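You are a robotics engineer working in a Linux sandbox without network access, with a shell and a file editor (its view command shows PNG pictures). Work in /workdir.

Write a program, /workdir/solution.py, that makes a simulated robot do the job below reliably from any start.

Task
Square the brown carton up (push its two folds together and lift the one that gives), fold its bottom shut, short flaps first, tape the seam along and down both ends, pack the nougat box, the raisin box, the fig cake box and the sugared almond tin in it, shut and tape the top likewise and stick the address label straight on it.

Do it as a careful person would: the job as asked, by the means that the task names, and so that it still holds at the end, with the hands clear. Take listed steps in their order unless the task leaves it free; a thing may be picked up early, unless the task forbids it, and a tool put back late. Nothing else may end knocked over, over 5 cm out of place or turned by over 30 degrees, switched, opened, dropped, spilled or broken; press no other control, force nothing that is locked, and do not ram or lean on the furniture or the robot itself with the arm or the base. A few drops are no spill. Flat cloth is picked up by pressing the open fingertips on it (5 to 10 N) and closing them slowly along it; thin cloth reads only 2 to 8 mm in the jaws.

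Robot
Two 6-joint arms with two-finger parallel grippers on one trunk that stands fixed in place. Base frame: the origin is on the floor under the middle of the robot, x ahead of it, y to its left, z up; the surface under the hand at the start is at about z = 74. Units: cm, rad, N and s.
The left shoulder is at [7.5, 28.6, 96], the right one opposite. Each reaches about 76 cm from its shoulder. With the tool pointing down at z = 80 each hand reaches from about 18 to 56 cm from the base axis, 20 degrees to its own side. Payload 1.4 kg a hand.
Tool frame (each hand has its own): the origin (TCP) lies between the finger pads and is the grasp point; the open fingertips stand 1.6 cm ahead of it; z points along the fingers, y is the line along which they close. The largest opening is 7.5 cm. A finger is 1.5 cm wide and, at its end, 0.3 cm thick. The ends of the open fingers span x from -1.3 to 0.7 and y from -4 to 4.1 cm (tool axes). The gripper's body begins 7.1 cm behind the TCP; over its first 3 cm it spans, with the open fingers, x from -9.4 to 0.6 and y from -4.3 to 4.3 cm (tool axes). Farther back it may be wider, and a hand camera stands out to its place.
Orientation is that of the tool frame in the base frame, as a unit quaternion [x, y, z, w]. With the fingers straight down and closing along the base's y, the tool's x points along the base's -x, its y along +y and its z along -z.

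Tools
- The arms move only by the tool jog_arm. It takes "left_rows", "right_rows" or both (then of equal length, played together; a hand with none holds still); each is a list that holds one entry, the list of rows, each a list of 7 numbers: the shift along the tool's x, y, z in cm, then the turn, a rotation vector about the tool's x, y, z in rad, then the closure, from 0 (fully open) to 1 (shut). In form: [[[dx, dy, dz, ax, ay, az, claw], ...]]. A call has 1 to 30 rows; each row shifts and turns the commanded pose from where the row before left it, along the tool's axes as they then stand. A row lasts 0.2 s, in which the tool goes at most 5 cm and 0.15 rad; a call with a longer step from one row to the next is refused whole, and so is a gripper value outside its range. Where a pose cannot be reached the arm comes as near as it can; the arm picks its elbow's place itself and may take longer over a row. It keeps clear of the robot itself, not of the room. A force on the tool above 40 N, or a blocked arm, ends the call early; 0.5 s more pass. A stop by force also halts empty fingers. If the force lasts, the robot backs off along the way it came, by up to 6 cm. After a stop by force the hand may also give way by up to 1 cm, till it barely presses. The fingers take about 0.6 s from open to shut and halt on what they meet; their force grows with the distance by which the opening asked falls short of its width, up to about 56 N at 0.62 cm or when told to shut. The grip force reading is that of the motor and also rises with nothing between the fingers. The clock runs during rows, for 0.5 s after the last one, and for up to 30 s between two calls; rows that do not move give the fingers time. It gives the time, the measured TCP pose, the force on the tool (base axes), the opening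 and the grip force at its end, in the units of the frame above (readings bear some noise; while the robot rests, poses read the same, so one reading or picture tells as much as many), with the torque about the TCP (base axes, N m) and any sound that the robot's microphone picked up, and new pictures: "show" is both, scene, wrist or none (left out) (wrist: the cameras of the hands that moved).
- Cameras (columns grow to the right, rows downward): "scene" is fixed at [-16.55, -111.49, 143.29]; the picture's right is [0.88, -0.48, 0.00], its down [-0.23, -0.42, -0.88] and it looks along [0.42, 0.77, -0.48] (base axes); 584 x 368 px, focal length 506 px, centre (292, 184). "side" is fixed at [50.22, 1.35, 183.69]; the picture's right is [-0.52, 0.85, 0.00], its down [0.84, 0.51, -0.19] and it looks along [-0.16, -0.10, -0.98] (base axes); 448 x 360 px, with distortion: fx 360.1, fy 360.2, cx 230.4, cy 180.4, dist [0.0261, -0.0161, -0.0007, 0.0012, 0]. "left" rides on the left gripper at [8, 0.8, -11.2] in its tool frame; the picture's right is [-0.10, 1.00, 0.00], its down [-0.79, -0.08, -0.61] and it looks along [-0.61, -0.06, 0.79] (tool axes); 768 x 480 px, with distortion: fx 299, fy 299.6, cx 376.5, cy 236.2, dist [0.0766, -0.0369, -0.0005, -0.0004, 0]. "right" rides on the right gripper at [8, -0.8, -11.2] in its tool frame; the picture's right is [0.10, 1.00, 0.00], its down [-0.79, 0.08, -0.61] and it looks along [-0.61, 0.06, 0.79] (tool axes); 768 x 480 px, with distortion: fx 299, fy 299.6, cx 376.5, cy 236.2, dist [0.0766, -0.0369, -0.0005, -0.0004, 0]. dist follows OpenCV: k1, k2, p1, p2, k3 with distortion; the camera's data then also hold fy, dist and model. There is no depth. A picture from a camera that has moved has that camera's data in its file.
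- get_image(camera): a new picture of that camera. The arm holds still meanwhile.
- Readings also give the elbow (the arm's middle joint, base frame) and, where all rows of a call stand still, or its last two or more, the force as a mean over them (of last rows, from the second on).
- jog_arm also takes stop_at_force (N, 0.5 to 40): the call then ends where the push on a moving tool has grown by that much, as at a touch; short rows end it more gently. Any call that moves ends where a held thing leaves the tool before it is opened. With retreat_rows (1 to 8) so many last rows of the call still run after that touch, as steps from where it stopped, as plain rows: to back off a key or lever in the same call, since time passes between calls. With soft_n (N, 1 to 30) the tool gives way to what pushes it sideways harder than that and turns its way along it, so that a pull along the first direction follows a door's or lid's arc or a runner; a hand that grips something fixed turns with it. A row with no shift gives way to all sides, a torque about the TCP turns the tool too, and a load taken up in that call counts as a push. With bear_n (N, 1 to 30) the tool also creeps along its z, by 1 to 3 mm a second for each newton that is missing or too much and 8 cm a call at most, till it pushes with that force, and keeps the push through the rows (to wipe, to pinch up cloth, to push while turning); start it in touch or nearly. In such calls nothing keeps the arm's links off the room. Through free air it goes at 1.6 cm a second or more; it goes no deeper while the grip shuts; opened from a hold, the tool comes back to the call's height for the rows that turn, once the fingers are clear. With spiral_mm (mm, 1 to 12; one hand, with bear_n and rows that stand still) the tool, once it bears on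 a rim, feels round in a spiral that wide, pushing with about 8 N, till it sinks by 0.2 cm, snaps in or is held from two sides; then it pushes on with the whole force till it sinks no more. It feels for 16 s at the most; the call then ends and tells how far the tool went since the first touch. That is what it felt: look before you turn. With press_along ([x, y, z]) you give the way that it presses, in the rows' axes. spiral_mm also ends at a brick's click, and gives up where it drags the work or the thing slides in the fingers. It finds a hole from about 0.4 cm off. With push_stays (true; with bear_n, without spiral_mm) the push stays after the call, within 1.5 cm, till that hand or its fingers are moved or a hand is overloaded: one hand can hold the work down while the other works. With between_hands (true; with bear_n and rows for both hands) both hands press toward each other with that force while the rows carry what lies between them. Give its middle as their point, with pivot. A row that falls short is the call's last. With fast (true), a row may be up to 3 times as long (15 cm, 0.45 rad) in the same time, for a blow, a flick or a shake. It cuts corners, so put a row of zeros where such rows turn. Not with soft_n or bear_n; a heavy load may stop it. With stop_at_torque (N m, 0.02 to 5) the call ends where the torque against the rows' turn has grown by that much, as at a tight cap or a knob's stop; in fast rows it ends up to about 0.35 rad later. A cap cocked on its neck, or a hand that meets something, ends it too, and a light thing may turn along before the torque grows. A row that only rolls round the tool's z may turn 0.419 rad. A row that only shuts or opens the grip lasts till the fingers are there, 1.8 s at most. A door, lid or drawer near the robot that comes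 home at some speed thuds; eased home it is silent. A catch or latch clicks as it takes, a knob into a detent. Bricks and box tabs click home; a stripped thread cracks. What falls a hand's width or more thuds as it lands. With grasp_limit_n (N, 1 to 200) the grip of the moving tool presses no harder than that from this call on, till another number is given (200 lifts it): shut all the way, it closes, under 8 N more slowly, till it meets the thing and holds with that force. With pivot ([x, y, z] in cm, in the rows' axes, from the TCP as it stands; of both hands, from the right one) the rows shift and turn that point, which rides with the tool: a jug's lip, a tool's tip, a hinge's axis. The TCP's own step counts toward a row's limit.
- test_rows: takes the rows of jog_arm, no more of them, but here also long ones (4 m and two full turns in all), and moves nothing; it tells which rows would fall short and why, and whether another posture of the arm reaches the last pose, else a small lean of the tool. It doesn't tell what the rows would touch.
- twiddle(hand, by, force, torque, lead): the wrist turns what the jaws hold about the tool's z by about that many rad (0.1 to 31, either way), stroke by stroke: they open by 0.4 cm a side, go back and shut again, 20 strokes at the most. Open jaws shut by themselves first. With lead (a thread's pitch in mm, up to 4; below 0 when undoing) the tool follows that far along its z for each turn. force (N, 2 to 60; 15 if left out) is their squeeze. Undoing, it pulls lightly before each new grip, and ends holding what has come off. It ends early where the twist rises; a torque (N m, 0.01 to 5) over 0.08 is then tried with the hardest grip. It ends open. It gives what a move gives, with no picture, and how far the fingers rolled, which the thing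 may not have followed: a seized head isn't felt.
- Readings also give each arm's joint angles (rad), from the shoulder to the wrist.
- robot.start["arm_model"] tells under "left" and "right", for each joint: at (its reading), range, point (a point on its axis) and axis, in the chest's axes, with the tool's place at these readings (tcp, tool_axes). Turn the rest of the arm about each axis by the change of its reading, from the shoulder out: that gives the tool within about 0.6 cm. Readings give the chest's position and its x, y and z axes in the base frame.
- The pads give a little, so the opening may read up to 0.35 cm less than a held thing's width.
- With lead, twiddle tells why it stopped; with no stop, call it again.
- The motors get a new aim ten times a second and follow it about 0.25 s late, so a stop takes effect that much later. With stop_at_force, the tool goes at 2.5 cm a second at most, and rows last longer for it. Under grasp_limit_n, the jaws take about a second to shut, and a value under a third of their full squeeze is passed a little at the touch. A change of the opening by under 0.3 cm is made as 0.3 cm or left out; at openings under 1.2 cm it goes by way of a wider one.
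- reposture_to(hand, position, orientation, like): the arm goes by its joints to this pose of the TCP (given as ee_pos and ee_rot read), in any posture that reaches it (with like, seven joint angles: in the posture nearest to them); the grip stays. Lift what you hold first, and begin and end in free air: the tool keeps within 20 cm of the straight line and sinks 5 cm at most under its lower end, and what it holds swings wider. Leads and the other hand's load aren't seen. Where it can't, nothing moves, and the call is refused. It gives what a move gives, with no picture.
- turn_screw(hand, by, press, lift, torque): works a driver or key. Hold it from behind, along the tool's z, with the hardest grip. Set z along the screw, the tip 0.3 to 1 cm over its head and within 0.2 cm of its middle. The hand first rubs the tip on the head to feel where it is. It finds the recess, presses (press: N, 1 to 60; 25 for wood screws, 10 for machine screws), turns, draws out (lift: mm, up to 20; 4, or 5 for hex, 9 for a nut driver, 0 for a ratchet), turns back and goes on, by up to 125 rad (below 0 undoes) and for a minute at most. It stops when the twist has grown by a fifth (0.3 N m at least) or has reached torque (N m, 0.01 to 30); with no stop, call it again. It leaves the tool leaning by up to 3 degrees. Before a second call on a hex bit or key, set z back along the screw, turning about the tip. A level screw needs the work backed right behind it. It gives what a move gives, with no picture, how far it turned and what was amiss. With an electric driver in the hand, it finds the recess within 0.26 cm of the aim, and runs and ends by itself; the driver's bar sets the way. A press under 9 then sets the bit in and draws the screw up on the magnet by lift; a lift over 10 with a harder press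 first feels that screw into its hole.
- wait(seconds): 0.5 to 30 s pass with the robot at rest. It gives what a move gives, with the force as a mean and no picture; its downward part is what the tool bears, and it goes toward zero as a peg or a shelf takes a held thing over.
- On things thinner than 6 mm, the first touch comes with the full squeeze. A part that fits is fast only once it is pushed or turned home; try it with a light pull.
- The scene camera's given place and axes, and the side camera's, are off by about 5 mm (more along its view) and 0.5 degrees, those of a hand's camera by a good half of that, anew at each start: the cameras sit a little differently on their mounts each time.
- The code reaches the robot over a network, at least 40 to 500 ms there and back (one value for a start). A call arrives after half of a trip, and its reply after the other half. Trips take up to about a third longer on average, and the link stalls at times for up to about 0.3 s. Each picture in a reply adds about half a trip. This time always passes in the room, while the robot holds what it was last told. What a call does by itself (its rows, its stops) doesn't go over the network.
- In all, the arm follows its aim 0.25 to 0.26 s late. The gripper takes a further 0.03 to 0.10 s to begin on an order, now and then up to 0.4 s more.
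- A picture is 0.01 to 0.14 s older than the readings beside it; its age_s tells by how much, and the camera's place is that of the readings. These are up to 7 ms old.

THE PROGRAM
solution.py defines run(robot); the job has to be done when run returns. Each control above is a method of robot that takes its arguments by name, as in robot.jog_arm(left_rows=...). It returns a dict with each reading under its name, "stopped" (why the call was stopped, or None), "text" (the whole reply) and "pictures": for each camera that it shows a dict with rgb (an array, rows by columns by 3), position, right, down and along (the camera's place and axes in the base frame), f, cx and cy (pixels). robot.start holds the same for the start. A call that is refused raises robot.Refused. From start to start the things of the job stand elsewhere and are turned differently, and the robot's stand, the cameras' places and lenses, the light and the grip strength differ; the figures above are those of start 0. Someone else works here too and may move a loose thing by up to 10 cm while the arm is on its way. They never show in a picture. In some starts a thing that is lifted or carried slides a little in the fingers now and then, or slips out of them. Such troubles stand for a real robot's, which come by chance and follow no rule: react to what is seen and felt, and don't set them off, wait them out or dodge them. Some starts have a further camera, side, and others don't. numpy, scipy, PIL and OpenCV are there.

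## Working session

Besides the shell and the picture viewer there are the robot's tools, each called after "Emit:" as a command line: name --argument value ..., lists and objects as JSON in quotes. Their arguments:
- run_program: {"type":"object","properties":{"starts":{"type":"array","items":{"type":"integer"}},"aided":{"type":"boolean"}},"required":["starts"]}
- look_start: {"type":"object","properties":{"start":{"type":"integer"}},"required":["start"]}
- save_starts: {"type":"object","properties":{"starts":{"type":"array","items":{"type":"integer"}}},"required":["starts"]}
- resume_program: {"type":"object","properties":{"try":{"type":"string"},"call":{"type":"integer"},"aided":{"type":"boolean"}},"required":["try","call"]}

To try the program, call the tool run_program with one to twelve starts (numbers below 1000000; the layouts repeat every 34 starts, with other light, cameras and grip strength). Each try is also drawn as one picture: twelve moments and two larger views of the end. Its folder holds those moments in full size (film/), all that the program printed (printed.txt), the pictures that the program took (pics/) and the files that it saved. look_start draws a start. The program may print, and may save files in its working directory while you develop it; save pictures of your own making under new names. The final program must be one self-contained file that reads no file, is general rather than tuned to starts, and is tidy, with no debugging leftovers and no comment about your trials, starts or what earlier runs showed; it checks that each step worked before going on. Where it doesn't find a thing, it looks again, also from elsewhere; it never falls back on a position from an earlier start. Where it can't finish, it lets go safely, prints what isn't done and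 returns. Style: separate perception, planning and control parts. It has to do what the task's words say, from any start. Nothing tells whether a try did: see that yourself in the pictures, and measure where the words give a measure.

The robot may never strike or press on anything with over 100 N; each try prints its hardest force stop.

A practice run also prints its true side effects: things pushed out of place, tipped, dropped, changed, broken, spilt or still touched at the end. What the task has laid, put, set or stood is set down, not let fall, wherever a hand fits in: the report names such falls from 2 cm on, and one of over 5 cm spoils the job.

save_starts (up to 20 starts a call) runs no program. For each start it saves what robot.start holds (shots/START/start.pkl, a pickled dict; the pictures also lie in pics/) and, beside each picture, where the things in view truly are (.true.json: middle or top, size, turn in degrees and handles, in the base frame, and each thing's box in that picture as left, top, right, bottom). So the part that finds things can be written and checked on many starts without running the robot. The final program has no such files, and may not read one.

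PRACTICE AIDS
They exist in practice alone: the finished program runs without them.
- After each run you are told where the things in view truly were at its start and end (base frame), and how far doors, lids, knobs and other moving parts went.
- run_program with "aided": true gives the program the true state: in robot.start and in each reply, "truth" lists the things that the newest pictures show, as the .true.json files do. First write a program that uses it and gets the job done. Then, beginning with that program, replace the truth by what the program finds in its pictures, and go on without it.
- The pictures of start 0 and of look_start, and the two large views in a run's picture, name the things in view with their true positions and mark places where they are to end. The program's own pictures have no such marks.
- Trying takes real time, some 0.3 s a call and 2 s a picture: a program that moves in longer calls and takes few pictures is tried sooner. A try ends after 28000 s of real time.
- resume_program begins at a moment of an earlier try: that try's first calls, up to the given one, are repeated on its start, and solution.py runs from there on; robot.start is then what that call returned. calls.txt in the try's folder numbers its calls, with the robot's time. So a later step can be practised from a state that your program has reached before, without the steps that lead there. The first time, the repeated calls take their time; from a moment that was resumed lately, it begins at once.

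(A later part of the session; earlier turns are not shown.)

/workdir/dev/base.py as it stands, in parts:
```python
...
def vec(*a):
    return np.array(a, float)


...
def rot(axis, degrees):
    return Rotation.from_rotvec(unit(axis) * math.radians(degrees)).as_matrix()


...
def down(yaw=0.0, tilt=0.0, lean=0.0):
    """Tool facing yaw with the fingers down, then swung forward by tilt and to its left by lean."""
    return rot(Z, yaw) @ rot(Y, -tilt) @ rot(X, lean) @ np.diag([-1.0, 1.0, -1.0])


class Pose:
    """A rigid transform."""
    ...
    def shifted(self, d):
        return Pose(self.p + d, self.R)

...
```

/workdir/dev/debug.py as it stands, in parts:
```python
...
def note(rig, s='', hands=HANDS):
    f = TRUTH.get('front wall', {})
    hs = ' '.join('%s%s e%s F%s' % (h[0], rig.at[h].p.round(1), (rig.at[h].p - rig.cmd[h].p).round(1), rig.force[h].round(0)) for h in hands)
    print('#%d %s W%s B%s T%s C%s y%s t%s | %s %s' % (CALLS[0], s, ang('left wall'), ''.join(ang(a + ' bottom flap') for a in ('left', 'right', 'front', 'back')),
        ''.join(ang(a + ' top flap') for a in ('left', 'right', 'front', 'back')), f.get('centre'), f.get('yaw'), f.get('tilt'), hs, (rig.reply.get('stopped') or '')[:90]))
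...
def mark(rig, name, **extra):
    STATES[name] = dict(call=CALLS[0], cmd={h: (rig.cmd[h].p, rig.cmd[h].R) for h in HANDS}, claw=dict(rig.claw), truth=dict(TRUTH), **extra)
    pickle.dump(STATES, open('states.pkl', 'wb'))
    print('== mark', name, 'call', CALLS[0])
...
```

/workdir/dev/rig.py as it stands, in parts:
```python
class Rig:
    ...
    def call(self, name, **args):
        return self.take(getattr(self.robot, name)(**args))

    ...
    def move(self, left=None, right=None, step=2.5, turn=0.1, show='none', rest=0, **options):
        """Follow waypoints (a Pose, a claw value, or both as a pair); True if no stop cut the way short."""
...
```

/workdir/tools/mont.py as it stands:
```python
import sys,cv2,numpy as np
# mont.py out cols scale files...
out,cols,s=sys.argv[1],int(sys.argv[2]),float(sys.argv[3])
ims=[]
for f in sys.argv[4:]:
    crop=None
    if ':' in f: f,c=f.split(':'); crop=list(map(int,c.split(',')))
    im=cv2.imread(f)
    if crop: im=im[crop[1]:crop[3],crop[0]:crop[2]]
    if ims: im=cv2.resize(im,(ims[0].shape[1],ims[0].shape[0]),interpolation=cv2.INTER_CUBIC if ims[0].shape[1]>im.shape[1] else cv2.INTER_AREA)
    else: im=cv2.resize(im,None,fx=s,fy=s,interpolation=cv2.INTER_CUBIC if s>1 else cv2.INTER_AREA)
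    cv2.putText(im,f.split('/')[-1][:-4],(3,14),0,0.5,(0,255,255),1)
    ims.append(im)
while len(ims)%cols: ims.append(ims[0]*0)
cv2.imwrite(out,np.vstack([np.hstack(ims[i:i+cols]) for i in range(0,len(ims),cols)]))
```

```bash
cd /workdir && ls -R dev tools | head -50 && cat dev/base.py
```

```text
dev:
base.py
debug.py
exp.py
rig.py

tools:
common.py
mk.py
mont.py
ov0.py
up.py
v.py
import math
import re

import cv2
import numpy as np
from scipy import ndimage, optimize
from scipy.spatial.transform import Rotation

X, Y, Z = np.eye(3)
TABLE = 74.0
HANDS = ('left', 'right')


def vec(*a):
    return np.array(a, float)


def unit(v):
    v = np.asarray(v, float)
    return v / np.linalg.norm(v)


def rot(axis, degrees):
    return Rotation.from_rotvec(unit(axis) * math.radians(degrees)).as_matrix()


def rotvec(R):
    return Rotation.from_matrix(R).as_rotvec()


def from_rotvec(v):
    return Rotation.from_rotvec(v).as_matrix()


def wrap(degrees, period=360.0):
    return (degrees + period / 2) % period - period / 2


def heading(v):
    return math.degrees(math.atan2(v[1], v[0]))


def aim(z, x_hint):
    """Orientation with the given z axis and its x axis as near to the hint as can be."""
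    z = unit(z)
    x = unit(np.asarray(x_hint, float) - z * (np.asarray(x_hint, float) @ z))
    return np.column_stack([x, np.cross(z, x), z])


def down(yaw=0.0, tilt=0.0, lean=0.0):
    """Tool facing yaw with the fingers down, then swung forward by tilt and to its left by lean."""
    return rot(Z, yaw) @ rot(Y, -tilt) @ rot(X, lean) @ np.diag([-1.0, 1.0, -1.0])


class Pose:
    """A rigid transform."""

    def __init__(self, p=(0, 0, 0), R=None):
        self.p = np.array(p, float)
        self.R = np.eye(3) if R is None else np.array(R, float)

    def __matmul__(self, other):
        if isinstance(other, Pose):
            return Pose(self.R @ other.p + self.p, self.R @ other.R)
        return np.asarray(other, float) @ self.R.T + self.p

    def inv(self):
        return Pose(-self.R.T @ self.p, self.R.T)

    def shifted(self, d):
        return Pose(self.p + d, self.R)

    def ahead(self, distance):
        return self.shifted(self.R[:, 2] * distance)

    def turned(self, axis, degrees, about=None):
        about = self.p if about is None else np.asarray(about, float)
        R = rot(axis, degrees)
        return Pose(R @ (self.p - about) + about, R @ self.R)

    def toward(self, other, t):
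        return Pose(self.p + (other.p - self.p) * t, self.R @ from_rotvec(rotvec(self.R.T @ other.R) * t))

    def gap(self, other):
        """Distance (cm) and angle (rad) to another pose."""
        return np.linalg.norm(other.p - self.p), np.linalg.norm(rotvec(self.R.T @ other.R))


class Camera:
    """A picture with the pinhole model and pose of the camera that took it."""

    def __init__(self, picture):
        self.rgb = picture.get('rgb')
        u, _, vt = np.linalg.svd(np.column_stack([picture['right'], picture['down'], picture['along']]))
        self.pose = Pose(picture['position'], u @ vt)
        self.f = vec(picture['f'], picture.get('fy', picture['f']))
        self.c = vec(picture['cx'], picture['cy'])
        self.dist = np.array(picture.get('dist', np.zeros(5)), float)

    def rays(self, uv):
        K = np.array([[self.f[0], 0, self.c[0]], [0, self.f[1], self.c[1]], [0, 0, 1]])
        n = cv2.undistortPoints(np.array(uv, float).reshape(-1, 1, 2), K, self.dist).reshape(-1, 2)
        return np.c_[n, np.ones(len(n))] @ self.pose.R.T

    def on_level(self, uv, z):
        r = self.rays(uv)
        return self.pose.p + r * ((z - self.pose.p[2]) / r[:, 2])[:, None]

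    def project(self, points, pose=None):
        """Pixels of the points; those behind the camera or far off its axis get -1000."""
        pose = pose or self.pose
        c = (np.asarray(points, float).reshape(-1, 3) - pose.p) @ pose.R
        n = c[:, :2] / np.maximum(c[:, 2:], 1e-6)
        r2 = (n ** 2).sum(1)
        bad = (c[:, 2] < 1.0) | (r2 > 2.4)
        r2[bad], n[bad] = 0, 0
        k1, k2, p1, p2, k3 = self.dist
        x, y = n.T
        gain = 1 + r2 * (k1 + r2 * (k2 + r2 * k3))
        uv = np.c_[x * gain + 2 * p1 * x * y + p2 * (r2 + 2 * x * x),
                   y * gain + p1 * (r2 + 2 * y * y) + 2 * p2 * x * y] * self.f + self.c
        uv[bad] = -1000
        return uv


# ---- arm kinematics
ARM_BASE = {'left': vec(6, 30, 96), 'right': vec(6, -30, 96)}
UPPER_ARM, FOREARM, FOREARM_BEND = 26.4, math.hypot(24.5, 6.0), math.atan2(6.0, 24.5)
JOINT_LOW = vec(-2.58, -1.53, 0.04, -1.53, -1.53, -2.05)
JOINT_HIGH = vec(2.58, 2.05, 3.05, 1.53, 1.53, 2.05)
TOOL_DOWN = np.diag([-1.0, 1.0, -1.0])


def solve_arm(hand, pose):
    """Joint angles (yaw, three pitches, side swing, roll), their least margin to a limit, and the joints' places."""
    base = ARM_BASE[hand]
    wrist = pose @ vec(-4.4, 0, -16.63)
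    yaw = math.atan2(wrist[1] - base[1], wrist[0] - base[0])
    c, s = math.cos(yaw), math.sin(yaw)
    M = np.array([[c, s, 0], [-s, c, 0], [0, 0, 1]]) @ pose.R @ TOOL_DOWN
    pitch, swing, roll = math.atan2(M[0, 2], M[2, 2]), -math.asin(np.clip(M[1, 2], -1, 1)), math.atan2(M[1, 0], M[1, 1])
    out = vec(c, s, 0)
    shoulder = base + 2 * out
    joint4 = wrist + 7.4 * (out * math.sin(pitch) + Z * math.cos(pitch))
    r, h = (joint4 - shoulder) @ out, joint4[2] - shoulder[2]
    span = math.hypot(r, h)
    cos_bend = (span ** 2 - UPPER_ARM ** 2 - FOREARM ** 2) / (2 * UPPER_ARM * FOREARM)
    bend = math.acos(np.clip(cos_bend, -1, 1))
    lean = math.atan2(r, h) - math.atan2(FOREARM * math.sin(bend), UPPER_ARM + FOREARM * math.cos(bend))
    elbow_angle = bend + FOREARM_BEND
    q = vec(yaw, lean, elbow_angle, (pitch - lean - elbow_angle + 2 * math.pi) % (2 * math.pi) - math.pi, swing, roll)
    margin = min((q - JOINT_LOW).min(), (JOINT_HIGH - q).min(), (UPPER_ARM + FOREARM - 0.3 - span) / 10)
    elbow = shoulder + UPPER_ARM * (out * math.sin(lean) + Z * math.cos(lean))
    return q, margin, np.array([shoulder, elbow, joint4, wrist])


def joint_axes(hand, q):
    """Axes of the six joints, a point on each, and the tool's pose."""
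    R = rot(Z, math.degrees(q[0]))
    side, out = R[:, 1], R[:, 0]
    shoulder = ARM_BASE[hand] + 2 * out
    elbow = shoulder + UPPER_ARM * (out * math.sin(q[1]) + Z * math.cos(q[1]))
    a = q[1] + q[2] - FOREARM_BEND
    joint4 = elbow + FOREARM * (out * math.sin(a) + Z * math.cos(a))
    R = R @ from_rotvec(Y * (q[1] + q[2] + q[3] - math.pi))
    wrist, swing_axis = joint4 - 7.4 * R[:, 2], R[:, 0]
    R = R @ from_rotvec(X * q[4]) @ from_rotvec(Z * q[5])
    tool = Pose(wrist, R @ TOOL_DOWN) @ Pose((4.4, 0, 16.63))
    return (np.array([Z, side, side, side, swing_axis, R[:, 2]]),
            np.array([ARM_BASE[hand], shoulder, elbow, joint4, wrist, wrist]), tool)
```

```bash
cd /workdir && cat dev/rig.py dev/debug.py tools/mk.py tools/v.py && cat dev/exp.py
```

```text
class Rig:
    """Keeps the commanded pose of both hands and turns waypoints into rows."""

    def __init__(self, robot):
        self.robot = robot
        self.cameras = {}
        self.take(robot.start)
        self.cmd = dict(self.at)
        self.claw = {h: float(np.clip(1 - self.gap[h] / 7.5, 0, 1)) for h in HANDS}

    def take(self, reply):
        self.reply = reply
        if 'left_ee_pos' in reply:
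            self.at = {h: Pose(reply[h + '_ee_pos'], Rotation.from_quat(reply[h + '_ee_rot']).as_matrix()) for h in HANDS}
            self.force = {h: np.array(reply[h + '_contact_force'], float) for h in HANDS}
            self.gap = {h: reply[h + '_finger_gap'] for h in HANDS}
        for name, picture in (reply.get('pictures') or {}).items():
            self.cameras[name] = Camera(picture)
        return reply

    def call(self, name, **args):
        return self.take(getattr(self.robot, name)(**args))

    def look(self, name):
        self.call('get_image', camera=name)
        return self.cameras[name]

    def move(self, left=None, right=None, step=2.5, turn=0.1, show='none', rest=0, **options):
        """Follow waypoints (a Pose, a claw value, or both as a pair); True if no stop cut the way short."""
        ways = {h: w if isinstance(w, list) else [w] for h, w in zip(HANDS, (left, right)) if w is not None}
        track = {h: [(self.cmd[h], self.claw[h])] for h in ways}
        for i in range(max(len(w) for w in ways.values())):
            goals, n = {}, 1
            for h, way in ways.items():
                pose, claw = track[h][-1]
                for part in (way[i] if isinstance(way[i], tuple) else (way[i],)) if i < len(way) else ():
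                    pose, claw = (part, claw) if isinstance(part, Pose) else (pose, float(part))
                distance, angle = track[h][-1][0].gap(pose)
                n = max(n, math.ceil(distance / step - 1e-6), math.ceil(angle / turn - 1e-6))
                goals[h] = pose, claw
            for h, (pose, claw) in goals.items():
                first = track[h][-1][0]
                track[h] += [(first.toward(pose, k / n), claw) for k in range(1, n + 1)]
        for h in track:
            track[h] += [track[h][-1]] * rest
        count = len(next(iter(track.values()))) - 1
        size = math.ceil(count / math.ceil(count / 30))
        for begin in range(0, count, size):
            chunk = {h: t[begin:begin + size + 1] for h, t in track.items()}
            if not self.play(chunk, show if begin + size >= count else 'none', options):
                return False
        return True

    def play(self, chunk, show, options):
        rows = {}
        for h, t in chunk.items():
            steps = [(a.inv() @ b, claw) for (a, _), (b, claw) in zip(t, t[1:])]
            rows[h + '_rows'] = [[[*map(float, d.p), *map(float, rotvec(d.R)), claw] for d, claw in steps]]
        stopped = self.call('jog_arm', show=show, **rows, **options)['stopped']
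        for h, t in chunk.items():
            self.cmd[h], self.claw[h] = t[-1]
            if stopped:
                self.cmd[h] = self.nearest(t, self.at[h])
        return not stopped

    @staticmethod
    def nearest(track, pose):
        fine = [a.toward(b, t) for (a, _), (b, _) in zip(track, track[1:]) for t in np.linspace(0, 1, 21)]
        return min(fine, key=lambda f: np.linalg.norm(f.p - pose.p))

    def jump(self, hand, pose):
        """Go by the joints; this also sets the commanded pose anew."""
        quat = Rotation.from_matrix(pose.R).as_quat()
        self.call('reposture_to', hand=hand, position=pose.p.tolist(), orientation=quat.tolist())
        self.cmd[hand] = pose

import json, pickle, time, base64, zlib
np.set_printoptions(precision=2, suppress=True, linewidth=200)
LOG = []
TRUTH = {}
_take = Rig.take
_call = Rig.call
CALLS = [0]
def _dtake(self, reply):
    for t in reply.get('truth') or []:
        TRUTH[t['name'].replace('brown carton ', '').replace('brown carton', 'front wall')] = dict(t, t=reply.get('time'), call=CALLS[0])
    return _take(self, reply)
def _dcall(self, name, **args):
    CALLS[0] += 1
    r = _call(self, name, **args)
    LOG.append(dict({k: v for k, v in r.items() if k != 'pictures'}, call=CALLS[0], name=name, args=args, cams={c: {k: v for k, v in p.items() if k != 'rgb'} for c, p in (r.get('pictures') or {}).items()}))
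    for c, p in (r.get('pictures') or {}).items():
        cv2.imwrite('c%03d_%s.png' % (CALLS[0], c), p['rgb'][:, :, ::-1])
        json.dump({k: np.asarray(v).tolist() for k, v in p.items() if k != 'rgb'}, open('c%03d_%s.json' % (CALLS[0], c), 'w'))
    return r
Rig.take = _dtake
Rig.call = _dcall
def ang(n):
    t = TRUTH.get(n)
    return '  ? ' if t is None else ('%4.0f' % t['now'] + ('' if t['call'] == CALLS[0] else '~'))
def note(rig, s='', hands=HANDS):
    f = TRUTH.get('front wall', {})
    hs = ' '.join('%s%s e%s F%s' % (h[0], rig.at[h].p.round(1), (rig.at[h].p - rig.cmd[h].p).round(1), rig.force[h].round(0)) for h in hands)
    print('#%d %s W%s B%s T%s C%s y%s t%s | %s %s' % (CALLS[0], s, ang('left wall'), ''.join(ang(a + ' bottom flap') for a in ('left', 'right', 'front', 'back')),
        ''.join(ang(a + ' top flap') for a in ('left', 'right', 'front', 'back')), f.get('centre'), f.get('yaw'), f.get('tilt'), hs, (rig.reply.get('stopped') or '')[:90]))
def dump():
    pickle.dump(LOG, open('log.pkl', 'wb'))
STATES = {}
def mark(rig, name, **extra):
    STATES[name] = dict(call=CALLS[0], cmd={h: (rig.cmd[h].p, rig.cmd[h].R) for h in HANDS}, claw=dict(rig.claw), truth=dict(TRUTH), **extra)
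    pickle.dump(STATES, open('states.pkl', 'wb'))
    print('== mark', name, 'call', CALLS[0])
def restore(rig):
    if not RESUME: return None
    s = pickle.loads(zlib.decompress(base64.b64decode(RESUME)))
    rig.cmd = {h: Pose(*s['cmd'][h]) for h in HANDS}; rig.claw = s['claw']; CALLS[0] = s['call']
    for k, v in s['truth'].items(): TRUTH.setdefault(k, v)
    return s
def run(robot):
    rig = Rig(robot)
    try:
        experiment(rig, restore(rig))
    except Exception:
        import traceback; traceback.print_exc()
    dump()
#!/usr/bin/env python3
# mk.py exp.py [run mark] -> solution.py
import sys,pickle,base64,zlib,glob
src=''.join(open(f).read() for f in ['dev/base.py','dev/rig.py','dev/debug.py'])
res=''
if len(sys.argv)>2:
    d=glob.glob('runs/%03d_*'%int(sys.argv[2]))[0]
    s=pickle.load(open(d+'/states.pkl','rb'))[sys.argv[3]]
    res=base64.b64encode(zlib.compress(pickle.dumps(s))).decode(); print('resume',d,s['call'])
open('solution.py','w').write(src+'\nRESUME = %r\n'%res+open(sys.argv[1]).read())
#!/usr/bin/env python3
# v.py run cols scale spec...   spec: 12s (scene) 12l 12r 12d (side), optional :x0,y0,x1,y1 ; 'S','D','L','R' = all of that camera; fN = film frame
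import sys,glob,os,subprocess
d=glob.glob('/workdir/runs/%03d_*'%int(sys.argv[1]))[0]
N={'s':'scene','l':'left','r':'right','d':'side'}; fs=[]
for a in sys.argv[4:]:
    a,_,c=a.partition(':'); c=':'+c if c else ''
    if a in 'SDLR': fs+=[f+c for f in sorted(glob.glob(d+'/c*_%s.png'%N[a.lower()]))]
    elif a[0]=='f': fs+=[f+c for f in sorted(glob.glob(d+'/film/%s*.png'%('%02d'%int(a[1:]) if a[1:] else '')))]
    else: fs.append(d+'/c%03d_%s.png'%(int(a[:-1]),N[a[-1]])+c)
if os.path.exists('/workdir/view/a.png'): os.remove('/workdir/view/a.png')
subprocess.run(['python3','/workdir/tools/mont.py','/workdir/view/a.png',sys.argv[2],sys.argv[3]]+fs)
def campose(p, R, h='right'): return Pose(vec(*p) - R @ vec(8, -0.8, -11.2), R)
def experiment(rig, s):
    rig.move(left=Pose((30, 35, 98), down(0)))
    for p, yaw, tilt in [((38, -39, 77.5), 20, 50), ((33, -22, 77.2), 0, 52), ((33, -4, 77.5), -10, 50)]:
        P = campose(p, down(yaw, tilt))
        print(solve_arm('right', P)[:2])
        rig.move(right=(P.shifted(Z * 8), 0))
        rig.move(right=P, rest=2, show='wrist')
        rig.move(right=P.shifted(Z * 8))
    P = campose((47, -42, 77.5), down(80, 45))
    print(solve_arm('right', P)[:2])
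    rig.move(right=(P.shifted(Z * 8), 0))
    rig.move(right=P, rest=2, show='wrist')
```

```bash
cd /workdir && cat start0/pics/000_scene.json; ls shots/5 shots/5/pics; cat shots/5/pics/*scene.true.json | head -c 6000; ls runs; cat tools/common.py
```

```text
{"position": [-16.55, -111.49, 143.29], "right": [0.8775, -0.4796, 0.0], "down": [-0.2313, -0.4233, -0.876], "along": [0.4201, 0.7687, -0.4824], "f": 505.5, "cx": 292.0, "cy": 184.0, "age_s": 0.023}shots/5:
pics
start.pkl

shots/5/pics:
000_left.json
000_left.png
000_left.true.json
000_right.json
000_right.png
000_right.true.json
000_scene.json
000_scene.png
000_scene.true.json
000_side.json
000_side.png
000_side.true.json
{"time_s": 0.0, "things": [{"name": "nougat box", "centre": [41.8, 35.7, 75.2], "size": [13.0, 5.2, 2.4], "yaw": -58.0, "tilt": 0, "foot_top_z": [74.0, 76.4], "box": [246, 171, 279, 186]}, {"name": "brown carton inside", "top": [44.6, -9.7, 81.8], "size": [20.8, 13.8], "yaw": -90.0}, {"name": "raisin box", "centre": [30.8, 22.4, 75.8], "size": [8.5, 5.0, 3.6], "yaw": -41.0, "tilt": 0, "foot_top_z": [74.0, 77.6], "box": [231, 183, 257, 198]}, {"name": "fig cake box", "centre": [29.8, 9.6, 75.5], "size": [8.0, 5.0, 3.0], "yaw": 7.0, "tilt": 0, "foot_top_z": [74.0, 77.0], "box": [238, 195, 264, 211]}, {"name": "sugared almond tin", "centre": [39.2, 10.0, 76.9], "size": [5.2, 5.2, 5.8], "yaw": -3.0, "tilt": 0, "foot_top_z": [74.0, 79.8], "box": [269, 186, 283, 206]}, {"name": "address label", "centre": [50.0, 14.5, 81.5], "size": [7.6, 11.4, 0.0], "yaw": -67.0, "tilt": 0, "foot_top_z": [81.4, 81.6], "box": [282, 171, 318, 182]}, {"name": "brown carton front bottom flap", "centre": [40.2, -9.8, 74.2], "handles": [[37.2, -6.2, 74.2]], "moves": "turns", "axis": [-0.01, 1.0, 0.0], "pivot": [44.0, -9.7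, 74.2], "now": 0.0, "shut_open": [90.0, 0.0], "box": [277, 212, 302, 238]}, {"name": "brown carton left bottom flap", "centre": [40.5, -6.2, 74.8], "handles": [[37.6, -8.7, 74.9]], "moves": "turns", "axis": [0.01, -1.0, 0.03], "pivot": [44.4, -6.2, 74.8], "now": 0.0, "shut_open": [90.0, 0.0], "box": [278, 208, 315, 227]}, {"name": "brown carton back bottom flap", "centre": [40.3, -24.7, 75.1], "handles": [[37.3, -28.3, 75.1]], "moves": "turns", "axis": [0.01, -1.0, 0.0], "pivot": [44.1, -24.7, 75.1], "now": 0.0, "shut_open": [90.0, 0.0], "box": [292, 223, 345, 257]}, {"name": "brown carton right bottom flap", "centre": [40.7, -28.3, 74.4], "handles": [[37.7, -25.9, 74.4]], "moves": "turns", "axis": [-0.01, 1.0, -0.03], "pivot": [44.5, -28.2, 74.4], "now": -0.0, "shut_open": [90.0, 0.0], "box": [302, 239, 346, 258]}, {"name": "brown carton left wall", "centre": [48.8, -6.2, 74.8], "moves": "turns", "axis": [-1.0, -0.01, 0.0], "pivot": [48.8, -13.7, 74.9], "now": 2.0, "shut_open": [90.0, 0.0], "box": [299, 205, 340, 223]}, {"name": "label feeder", "centre": [52.4, 15.5, 77.7], "size": [12.0, 11.8, 7.5], "yaw": -67.0, "tilt": 0, "foot_top_z": [74.0, 81.5], "box": [284, 169, 327, 201]}, {"name": "brown carton back wall", "centre": [48.9, -24.7, 75.1], "moves": "turns", "axis": [-1.0, -0.01, 0.0], "pivot": [49.0, -35.7, 74.9], "now": 178.0, "shut_open": [90.0, 0.0], "box": [315, 219, 376, 253]}, {"name": "brown carton right wall", "centre": [48.9, -28.2, 74.4], "moves": "turns", "axis": [-1.0, -0.01, 0.0], "pivot": [48.9, -20.7, 74.3], "now": 2.0, "shut_open": [90.0, 0.0], "box": [346, 248, 375, 254]}, {"name": "brown carton left top flap", "centre": [57.0, -6.2, 74.8], "handles": [[60.0, -6.1, 74.8]], "moves": "turns", "axis": [-0.01, 1.0, -0.03], "pivot": [53.2, -6.2, 74.8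], "now": 0.0, "shut_open": [90.0, 0.0], "box": [323, 202, 361, 219]}, {"name": "brown carton front top flap", "centre": [57.4, -9.7, 74.2], "handles": [[60.4, -9.6, 74.2]], "moves": "turns", "axis": [0.01, -1.0, 0.0], "pivot": [53.6, -9.7, 74.2], "now": 0.0, "shut_open": [90.0, 0.0]}]}003_start0
005_start0
006_start8
007_start8
008_start8
009_start5
010_start5
011_start5
import sys,json,glob,pickle
sys.path.insert(0,'/workdir/dev')
from base import *
np.set_printoptions(precision=2,suppress=True,linewidth=200)
def rundir(n): return glob.glob('/workdir/runs/%03d_*'%int(n))[0]
def loadcam(path):
    p=json.load(open(path+'.json')); p['rgb']=cv2.imread(path+'.png')[:,:,::-1].copy(); return Camera(p)
def pic(run,n,cam): return loadcam('%s/c%03d_%s'%(rundir(run),n,cam))
def ortho(c,z,x0,x1,y0,y1,s=20,grid=True):
    xs=np.arange(x1,x0,-1/s); ys=np.arange(y1,y0,-1/s)
    G=np.stack([*np.meshgrid(xs,ys,indexing='ij'),np.full((len(xs),len(ys)),z)],-1)
    uv=c.project(G).reshape(len(xs),len(ys),2).astype(np.float32)
    im=cv2.remap(c.rgb[:,:,::-1],uv[...,0],uv[...,1],cv2.INTER_CUBIC)
    if grid:
        for x in range(int(np.ceil(x0/5)*5),int(x1)+1,5):
            r=int((x1-x)*s); cv2.line(im,(0,r),(im.shape[1],r),(0,255,0),1); cv2.putText(im,str(x),(0,r-2),0,.4,(255,0,0))
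        for y in range(int(np.ceil(y0/5)*5),int(y1)+1,5):
            r=int((y1-y)*s); cv2.line(im,(r,0),(r,im.shape[0]),(0,255,0),1); cv2.putText(im,str(y),(r+2,10),0,.4,(255,0,0))
    return im
```

View /workdir/start0/pics/000_scene.png

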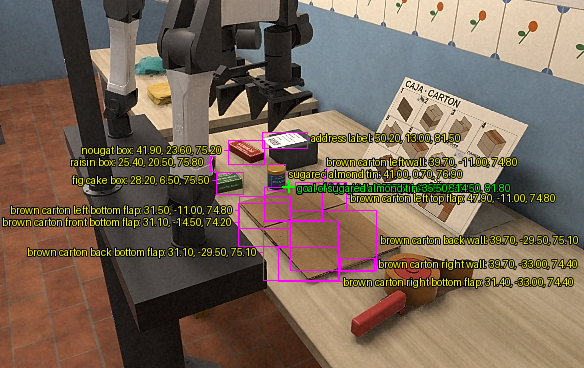

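```bash
cd /workdir && cat > dev/exp.py <<'EOF'
TIP = vec(-0.25, 0, 1.6)
def tip(p, R, local=TIP): return Pose(vec(*p) - R @ local, R)
def experiment(rig, s):
    RL = down(-40, 25)
    RR = rot(Y, -25) @ down(90)
    rig.move(left=(tip((48, -3, 90), RL), 1), right=(tip((33, -24, 85), RR), 1))
    rig.move(left=tip((48, -3, 77), RL), right=tip((33, -24, 76.5), RR), rest=2); note(rig, 'pre')
    rig.move(right=tip((33, -24, 73), RR), step=0.5, stop_at_force=5); note(rig, 'table')
    zt = (rig.at['right'] @ TIP)[2]; print('tip z at table', zt, (rig.cmd['right'] @ TIP)[2])
    rig.move(left=tip((48, -3, 73.9), RL), right=tip((33, -24, zt + 0.6), RR), rest=2); note(rig, 'press')
    mark(rig, 'press')
    z0 = zt + 0.6
    rig.move(right=tip((37.7, -24, z0), RR), step=1, rest=2, show='both'); note(rig, 'push', ['right'])
    for a in (8, 16, 25, 40):
        r = 6.3
        rig.move(right=tip((44 - r * math.cos(math.radians(a)), -24, z0 + 7.5 * math.sin(math.radians(a))), RR), step=1, rest=1, show='scene'); note(rig, 'lift%d' % a, ['right'])
    mark(rig, 'lift')
    rig.move(right=tip((40, -24, z0 + 1.5), RR), step=1, rest=1, show='scene'); note(rig, 'under', ['right'])
    rig.move(right=tip((43.5, -24, z0 + 1.5), RR), step=1, rest=1, show='both'); note(rig, 'in', ['right'])
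    mark(rig, 'in')
    rig.move(right=tip((33, -24, z0 + 2), RR), step=2, rest=4, show='scene'); note(rig, 'out', ['right'])
    rig.call('wait', seconds=5); note(rig, 'wait', ['right'])
EOF
python3 tools/mk.py dev/exp.py
```

```text
(no output)
```

Emit:
run_program --starts '[5]' --aided true

```text
start 5: the program ran to its end; ended at 28 s after 13 calls; force stops 0; side effects: none; picture: runs/012_start5/film.png
truly, at the start (base frame, cm): nougat box middle [41.8, 35.7, 75.2], turned -58.0 degrees; brown carton inside top [44.6, -9.7, 81.8], turned -90.0 degrees; raisin box middle [30.8, 22.4, 75.8], turned -41.0 degrees; fig cake box middle [29.8, 9.6, 75.5], turned 7.0 degrees; sugared almond tin middle [39.2, 10.0, 76.9], turned -3.0 degrees; address label middle [50.0, 14.5, 81.5], turned -67.0 degrees; brown carton front bottom flap middle [40.2, -9.8, 74.2], turned to 0.0 degrees (shut 90.0, open 0.0); brown carton left bottom flap middle [40.5, -6.2, 74.8], turned to 0.0 degrees (shut 90.0, open 0.0); brown carton back bottom flap middle [40.3, -24.7, 75.1], turned to 0.0 degrees (shut 90.0, open 0.0); brown carton right bottom flap middle [40.7, -28.3, 74.4], turned to -0.0 degrees (shut 90.0, open 0.0); brown carton left wall middle [48.8, -6.2, 74.8], turned to 2.0 degrees (shut 90.0, open 0.0); label feeder middle [52.4, 15.5, 77.7], turned -67.0 degrees; brown carton back wall middle [48.9, -24.7, 75.1], turned to 178.0 degrees (shut 90.0, open 0.0); brown carton right wall middle [48.9, -28.2, 74.4], turned to 2.0 degrees (shut 90.0, open 0.0); brown carton left top flap middle [57.0, -6.2, 74.8], turned to 0.0 degrees (shut 90.0, open 0.0); brown carton front top flap middle [57.4, -9.7, 74.2], turned to 0.0 degrees (shut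 90.0, open 0.0)
truly, at the end (base frame, cm): nougat box middle [41.8, 35.7, 75.2], turned -58.0 degrees; brown carton inside top [45.1, -9.7, 81.8], turned -88.0 degrees; raisin box middle [30.8, 22.4, 75.8], turned -41.0 degrees; fig cake box middle [29.8, 9.6, 75.5], turned 7.0 degrees; sugared almond tin middle [39.2, 10.0, 76.9], turned -3.0 degrees; address label middle [50.0, 14.5, 81.5], turned -67.0 degrees; brown carton left wall middle [49.2, -6.0, 74.8], turned to 2.0 degrees (shut 90.0, open 0.0); brown carton left bottom flap middle [41.0, -6.3, 74.8], turned to 0.0 degrees (shut 90.0, open 0.0); brown carton back bottom flap middle [41.3, -24.8, 75.1], turned to 0.1 degrees (shut 90.0, open 0.0); brown carton front bottom flap middle [40.7, -9.9, 74.2], turned to 0.0 degrees (shut 90.0, open 0.0); brown carton left top flap middle [57.4, -5.7, 74.8], turned to 0.0 degrees (shut 90.0, open 0.0); brown carton right bottom flap middle [41.8, -28.3, 74.4], turned to -0.0 degrees (shut 90.0, open 0.0); brown carton front top flap middle [58.0, -9.2, 74.2], turned to 0.0 degrees (shut 90.0, open 0.0); brown carton back wall middle [49.9, -24.5, 75.1], turned to 178.0 degrees (shut 90.0, open 0.0); brown carton right wall middle [50.1, -28.0, 74.4], turned to 2.0 degrees (shut 90.0, open 0.0); label feeder middle [52.4, 15.5, 77.7], turned -67.0 degrees
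truly, parts that move: brown carton front bottom flap turns from 90 (shut) to 0 (open) degrees: 0 at the start, 0 to 0 on the way, 0 at the end; brown carton left bottom flap turns from 90 (shut) to 0 (open) degrees: 0 at the start, 0 to 0 on the way, 0 at the end; brown carton back bottom flap turns from 90 (shut) to 0 (open) degrees: 0 at the start, 0 to 0.1 on the way, 0.1 at the end; brown carton right bottom flap turns from 90 (shut) to 0 (open) degrees: -0 at the start, -0 to -0 on the way, -0 at the end; brown carton left wall turns from 90 (shut) to 0 (open) degrees: 2 at the start, 2 to 2 on the way, 2 at the end; brown carton back wall turns from 90 (shut) to 0 (open) degrees: 178 at the start, 178 to 178 on the way, 178 at the end; brown carton right wall turns from 90 (shut) to 0 (open) degrees: 2 at the start, 2 to 2 on the way, 2 at the end; brown carton left top flap turns from 90 (shut) to 0 (open) degrees: 0 at the start, 0 to 0 on the way, 0 at the end
#2 pre W   2 B   0  -0   0   0 T   0  ?    0  ?  CNone yNone tNone | l[47.5 -2.5 79.3] e[ 0.2 -0.1  1. ] F[ 1. -1.  1.] r[ 32.4 -24.2  78.4] e[0.1 0.1 0.5] F[1. 0. 1.] 
#3 table W   2 B   0  -0   0   0 T   0  ?    0  ?  CNone yNone tNone | l[47.5 -2.4 79.3] e[ 0.2 -0.   1. ] F[ 0.  0. -1.] r[ 32.5 -24.2  76. ] e[ 0.2  0.1 -0. ] F[-1. -1. -1.] stopped in row 7 (right hand): the force on the tool changed by as much as was asked; the 
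tip z at table 74.57804680595078 74.575
#4 press W   2 B   0  -0   0   0 T   0  ?    0  ?  CNone yNone tNone | l[47.8 -2.7 77.2] e[ 0.5 -0.3  1.9] F[-0. -0.  0.] r[ 32.4 -24.2  76.3] e[ 0.1  0.  -0.3] F[-0.  0. -1.] 
== mark press call 4
#5 push W   2 B   0  -0   0   0 T   0  ?    0  ?  CNone yNone tNone | r[ 36.9 -24.2  76.6] e[-0.1  0.1  0. ] F[-1. -0.  1.] 
#6 lift8 W   2 B   0  -0   0   0 T   0  ?    0  ?  CNone yNone tNone | r[ 36.8 -24.3  77.3] e[-0.3 -0.  -0.4] F[-0.  0. -0.] 
#7 lift16 W   2 B   0  -0   0   0 T   0  ?    0  ?  CNone yNone tNone | r[ 37.1 -24.2  78.2] e[-0.2  0.  -0.5] F[-1.  1. -1.] 
#8 lift25 W   2 B   0  -0   0   0 T   0  ?    0  ?  CNone yNone tNone | r[ 37.3 -24.3  79.3] e[-0.3 -0.  -0.5] F[-0. -0. -1.] 
#9 lift40 W   2 B   0  -0   0   0 T   0  ?    0  ?  CNone yNone tNone | r[ 38.2 -24.4  81. ] e[-0.2 -0.1 -0.5] F[ 0. -0. -1.] 
== mark lift call 9
#10 under W   2 B   0  -0   0   0 T   0  ?    0  ?  CNone yNone tNone | r[ 39.1 -24.3  78.4] e[-0.2 -0.1  0.3] F[-1. -1.  0.] 
#11 in W   2 B   0  -0   0   0 T   0  ?    0   0 CNone yNone tNone | r[ 43.1 -24.2  78.6] e[0.2 0.  0.4] F[-0. -0. -0.] 
== mark in call 11
#12 out W   2 B   0  -0   0   0 T   0  ?    0   0~ CNone yNone tNone | r[ 32.5 -24.3  78.5] e[ 0.2 -0.  -0.1] F[ 2.  0. -0.] 
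#13 wait W   2 B   0  -0   0   0 T   0  ?    0   0~ CNone yNone tNone | r[ 32.5 -24.3  78.5] e[ 0.2 -0.  -0.1] F[ 1.  0. -1.]
```

```bash
cd /workdir && python3 tools/v.py 12 3 2.2 5s:250,150,420,280 6s:250,150,420,280 7s:250,150,420,280 8s:250,150,420,280 9s:250,150,420,280 11s:250,150,420,280
```

```text
(no output)
```

View /workdir/view/a.png

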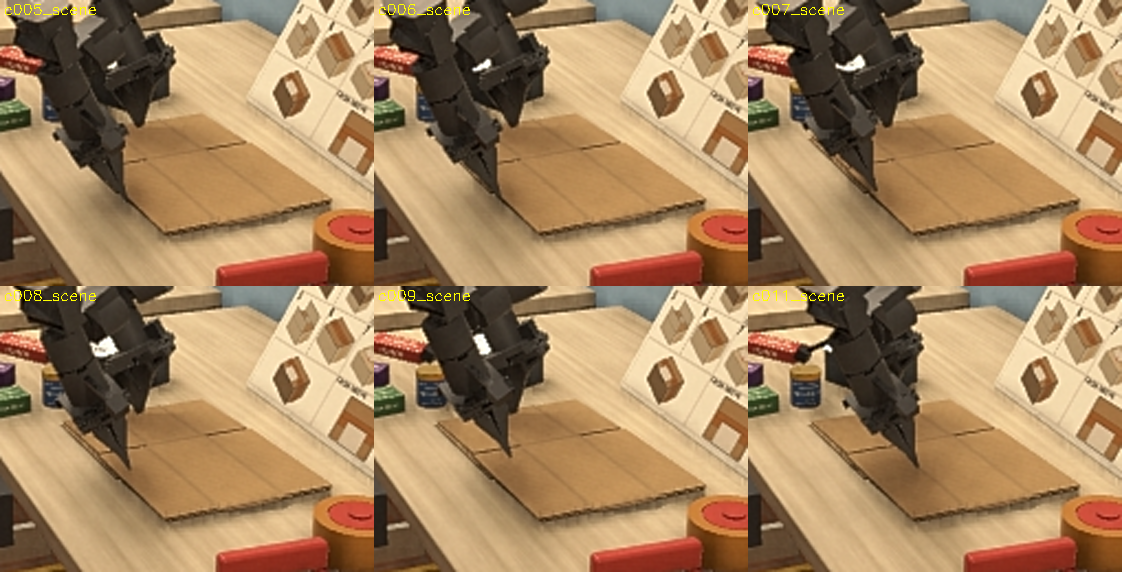

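```bash
cd /workdir && cat > dev/exp.py <<'EOF'
TIP = vec(-0.25, 0, 1.6)
def tip(p, R, local=TIP): return Pose(vec(*p) - R @ local, R)
def experiment(rig, s):
    RL = down(-45, 38)
    RR = rot(Y, -25) @ down(90)
    rig.move(left=(tip((50, -16, 88), RL), 1), right=(tip((33, -24, 85), RR), 1))
    rig.move(left=tip((50, -16, 77), RL), right=tip((33, -24, 75.2), RR), rest=2); note(rig, 'pre')
    rig.move(left=tip((50, -16, 71), RL), step=0.5, stop_at_force=8); note(rig, 'press')
    rig.move(left=rig.cmd['left'].shifted(-Z * 2), rest=2); note(rig, 'press')
    mark(rig, 'press')
    z0 = 74.6
    rig.move(right=tip((38.5, -24, z0), RR), step=1, rest=2, show='both'); note(rig, 'push', ['right'])
    for a in (8, 16, 25, 40):
        r = 5.5
        rig.move(right=tip((44 - r * math.cos(math.radians(a)), -24, z0 + 7.5 * math.sin(math.radians(a))), RR), step=1, rest=1, show='scene'); note(rig, 'lift%d' % a, ['right'])
    mark(rig, 'lift')
    rig.move(right=tip((40, -24, z0 + 1.5), RR), step=1, rest=1, show='scene'); note(rig, 'under', ['right'])
    rig.move(right=tip((43.5, -24, z0 + 1.5), RR), step=1, rest=1, show='both'); note(rig, 'in', ['right'])
    mark(rig, 'in')
    rig.move(right=tip((33, -24, z0 + 2), RR), step=2, rest=4, show='scene'); note(rig, 'out', ['right'])
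    rig.call('wait', seconds=5); note(rig, 'wait', ['right'])
EOF
python3 tools/mk.py dev/exp.py
```

```text
(no output)
```

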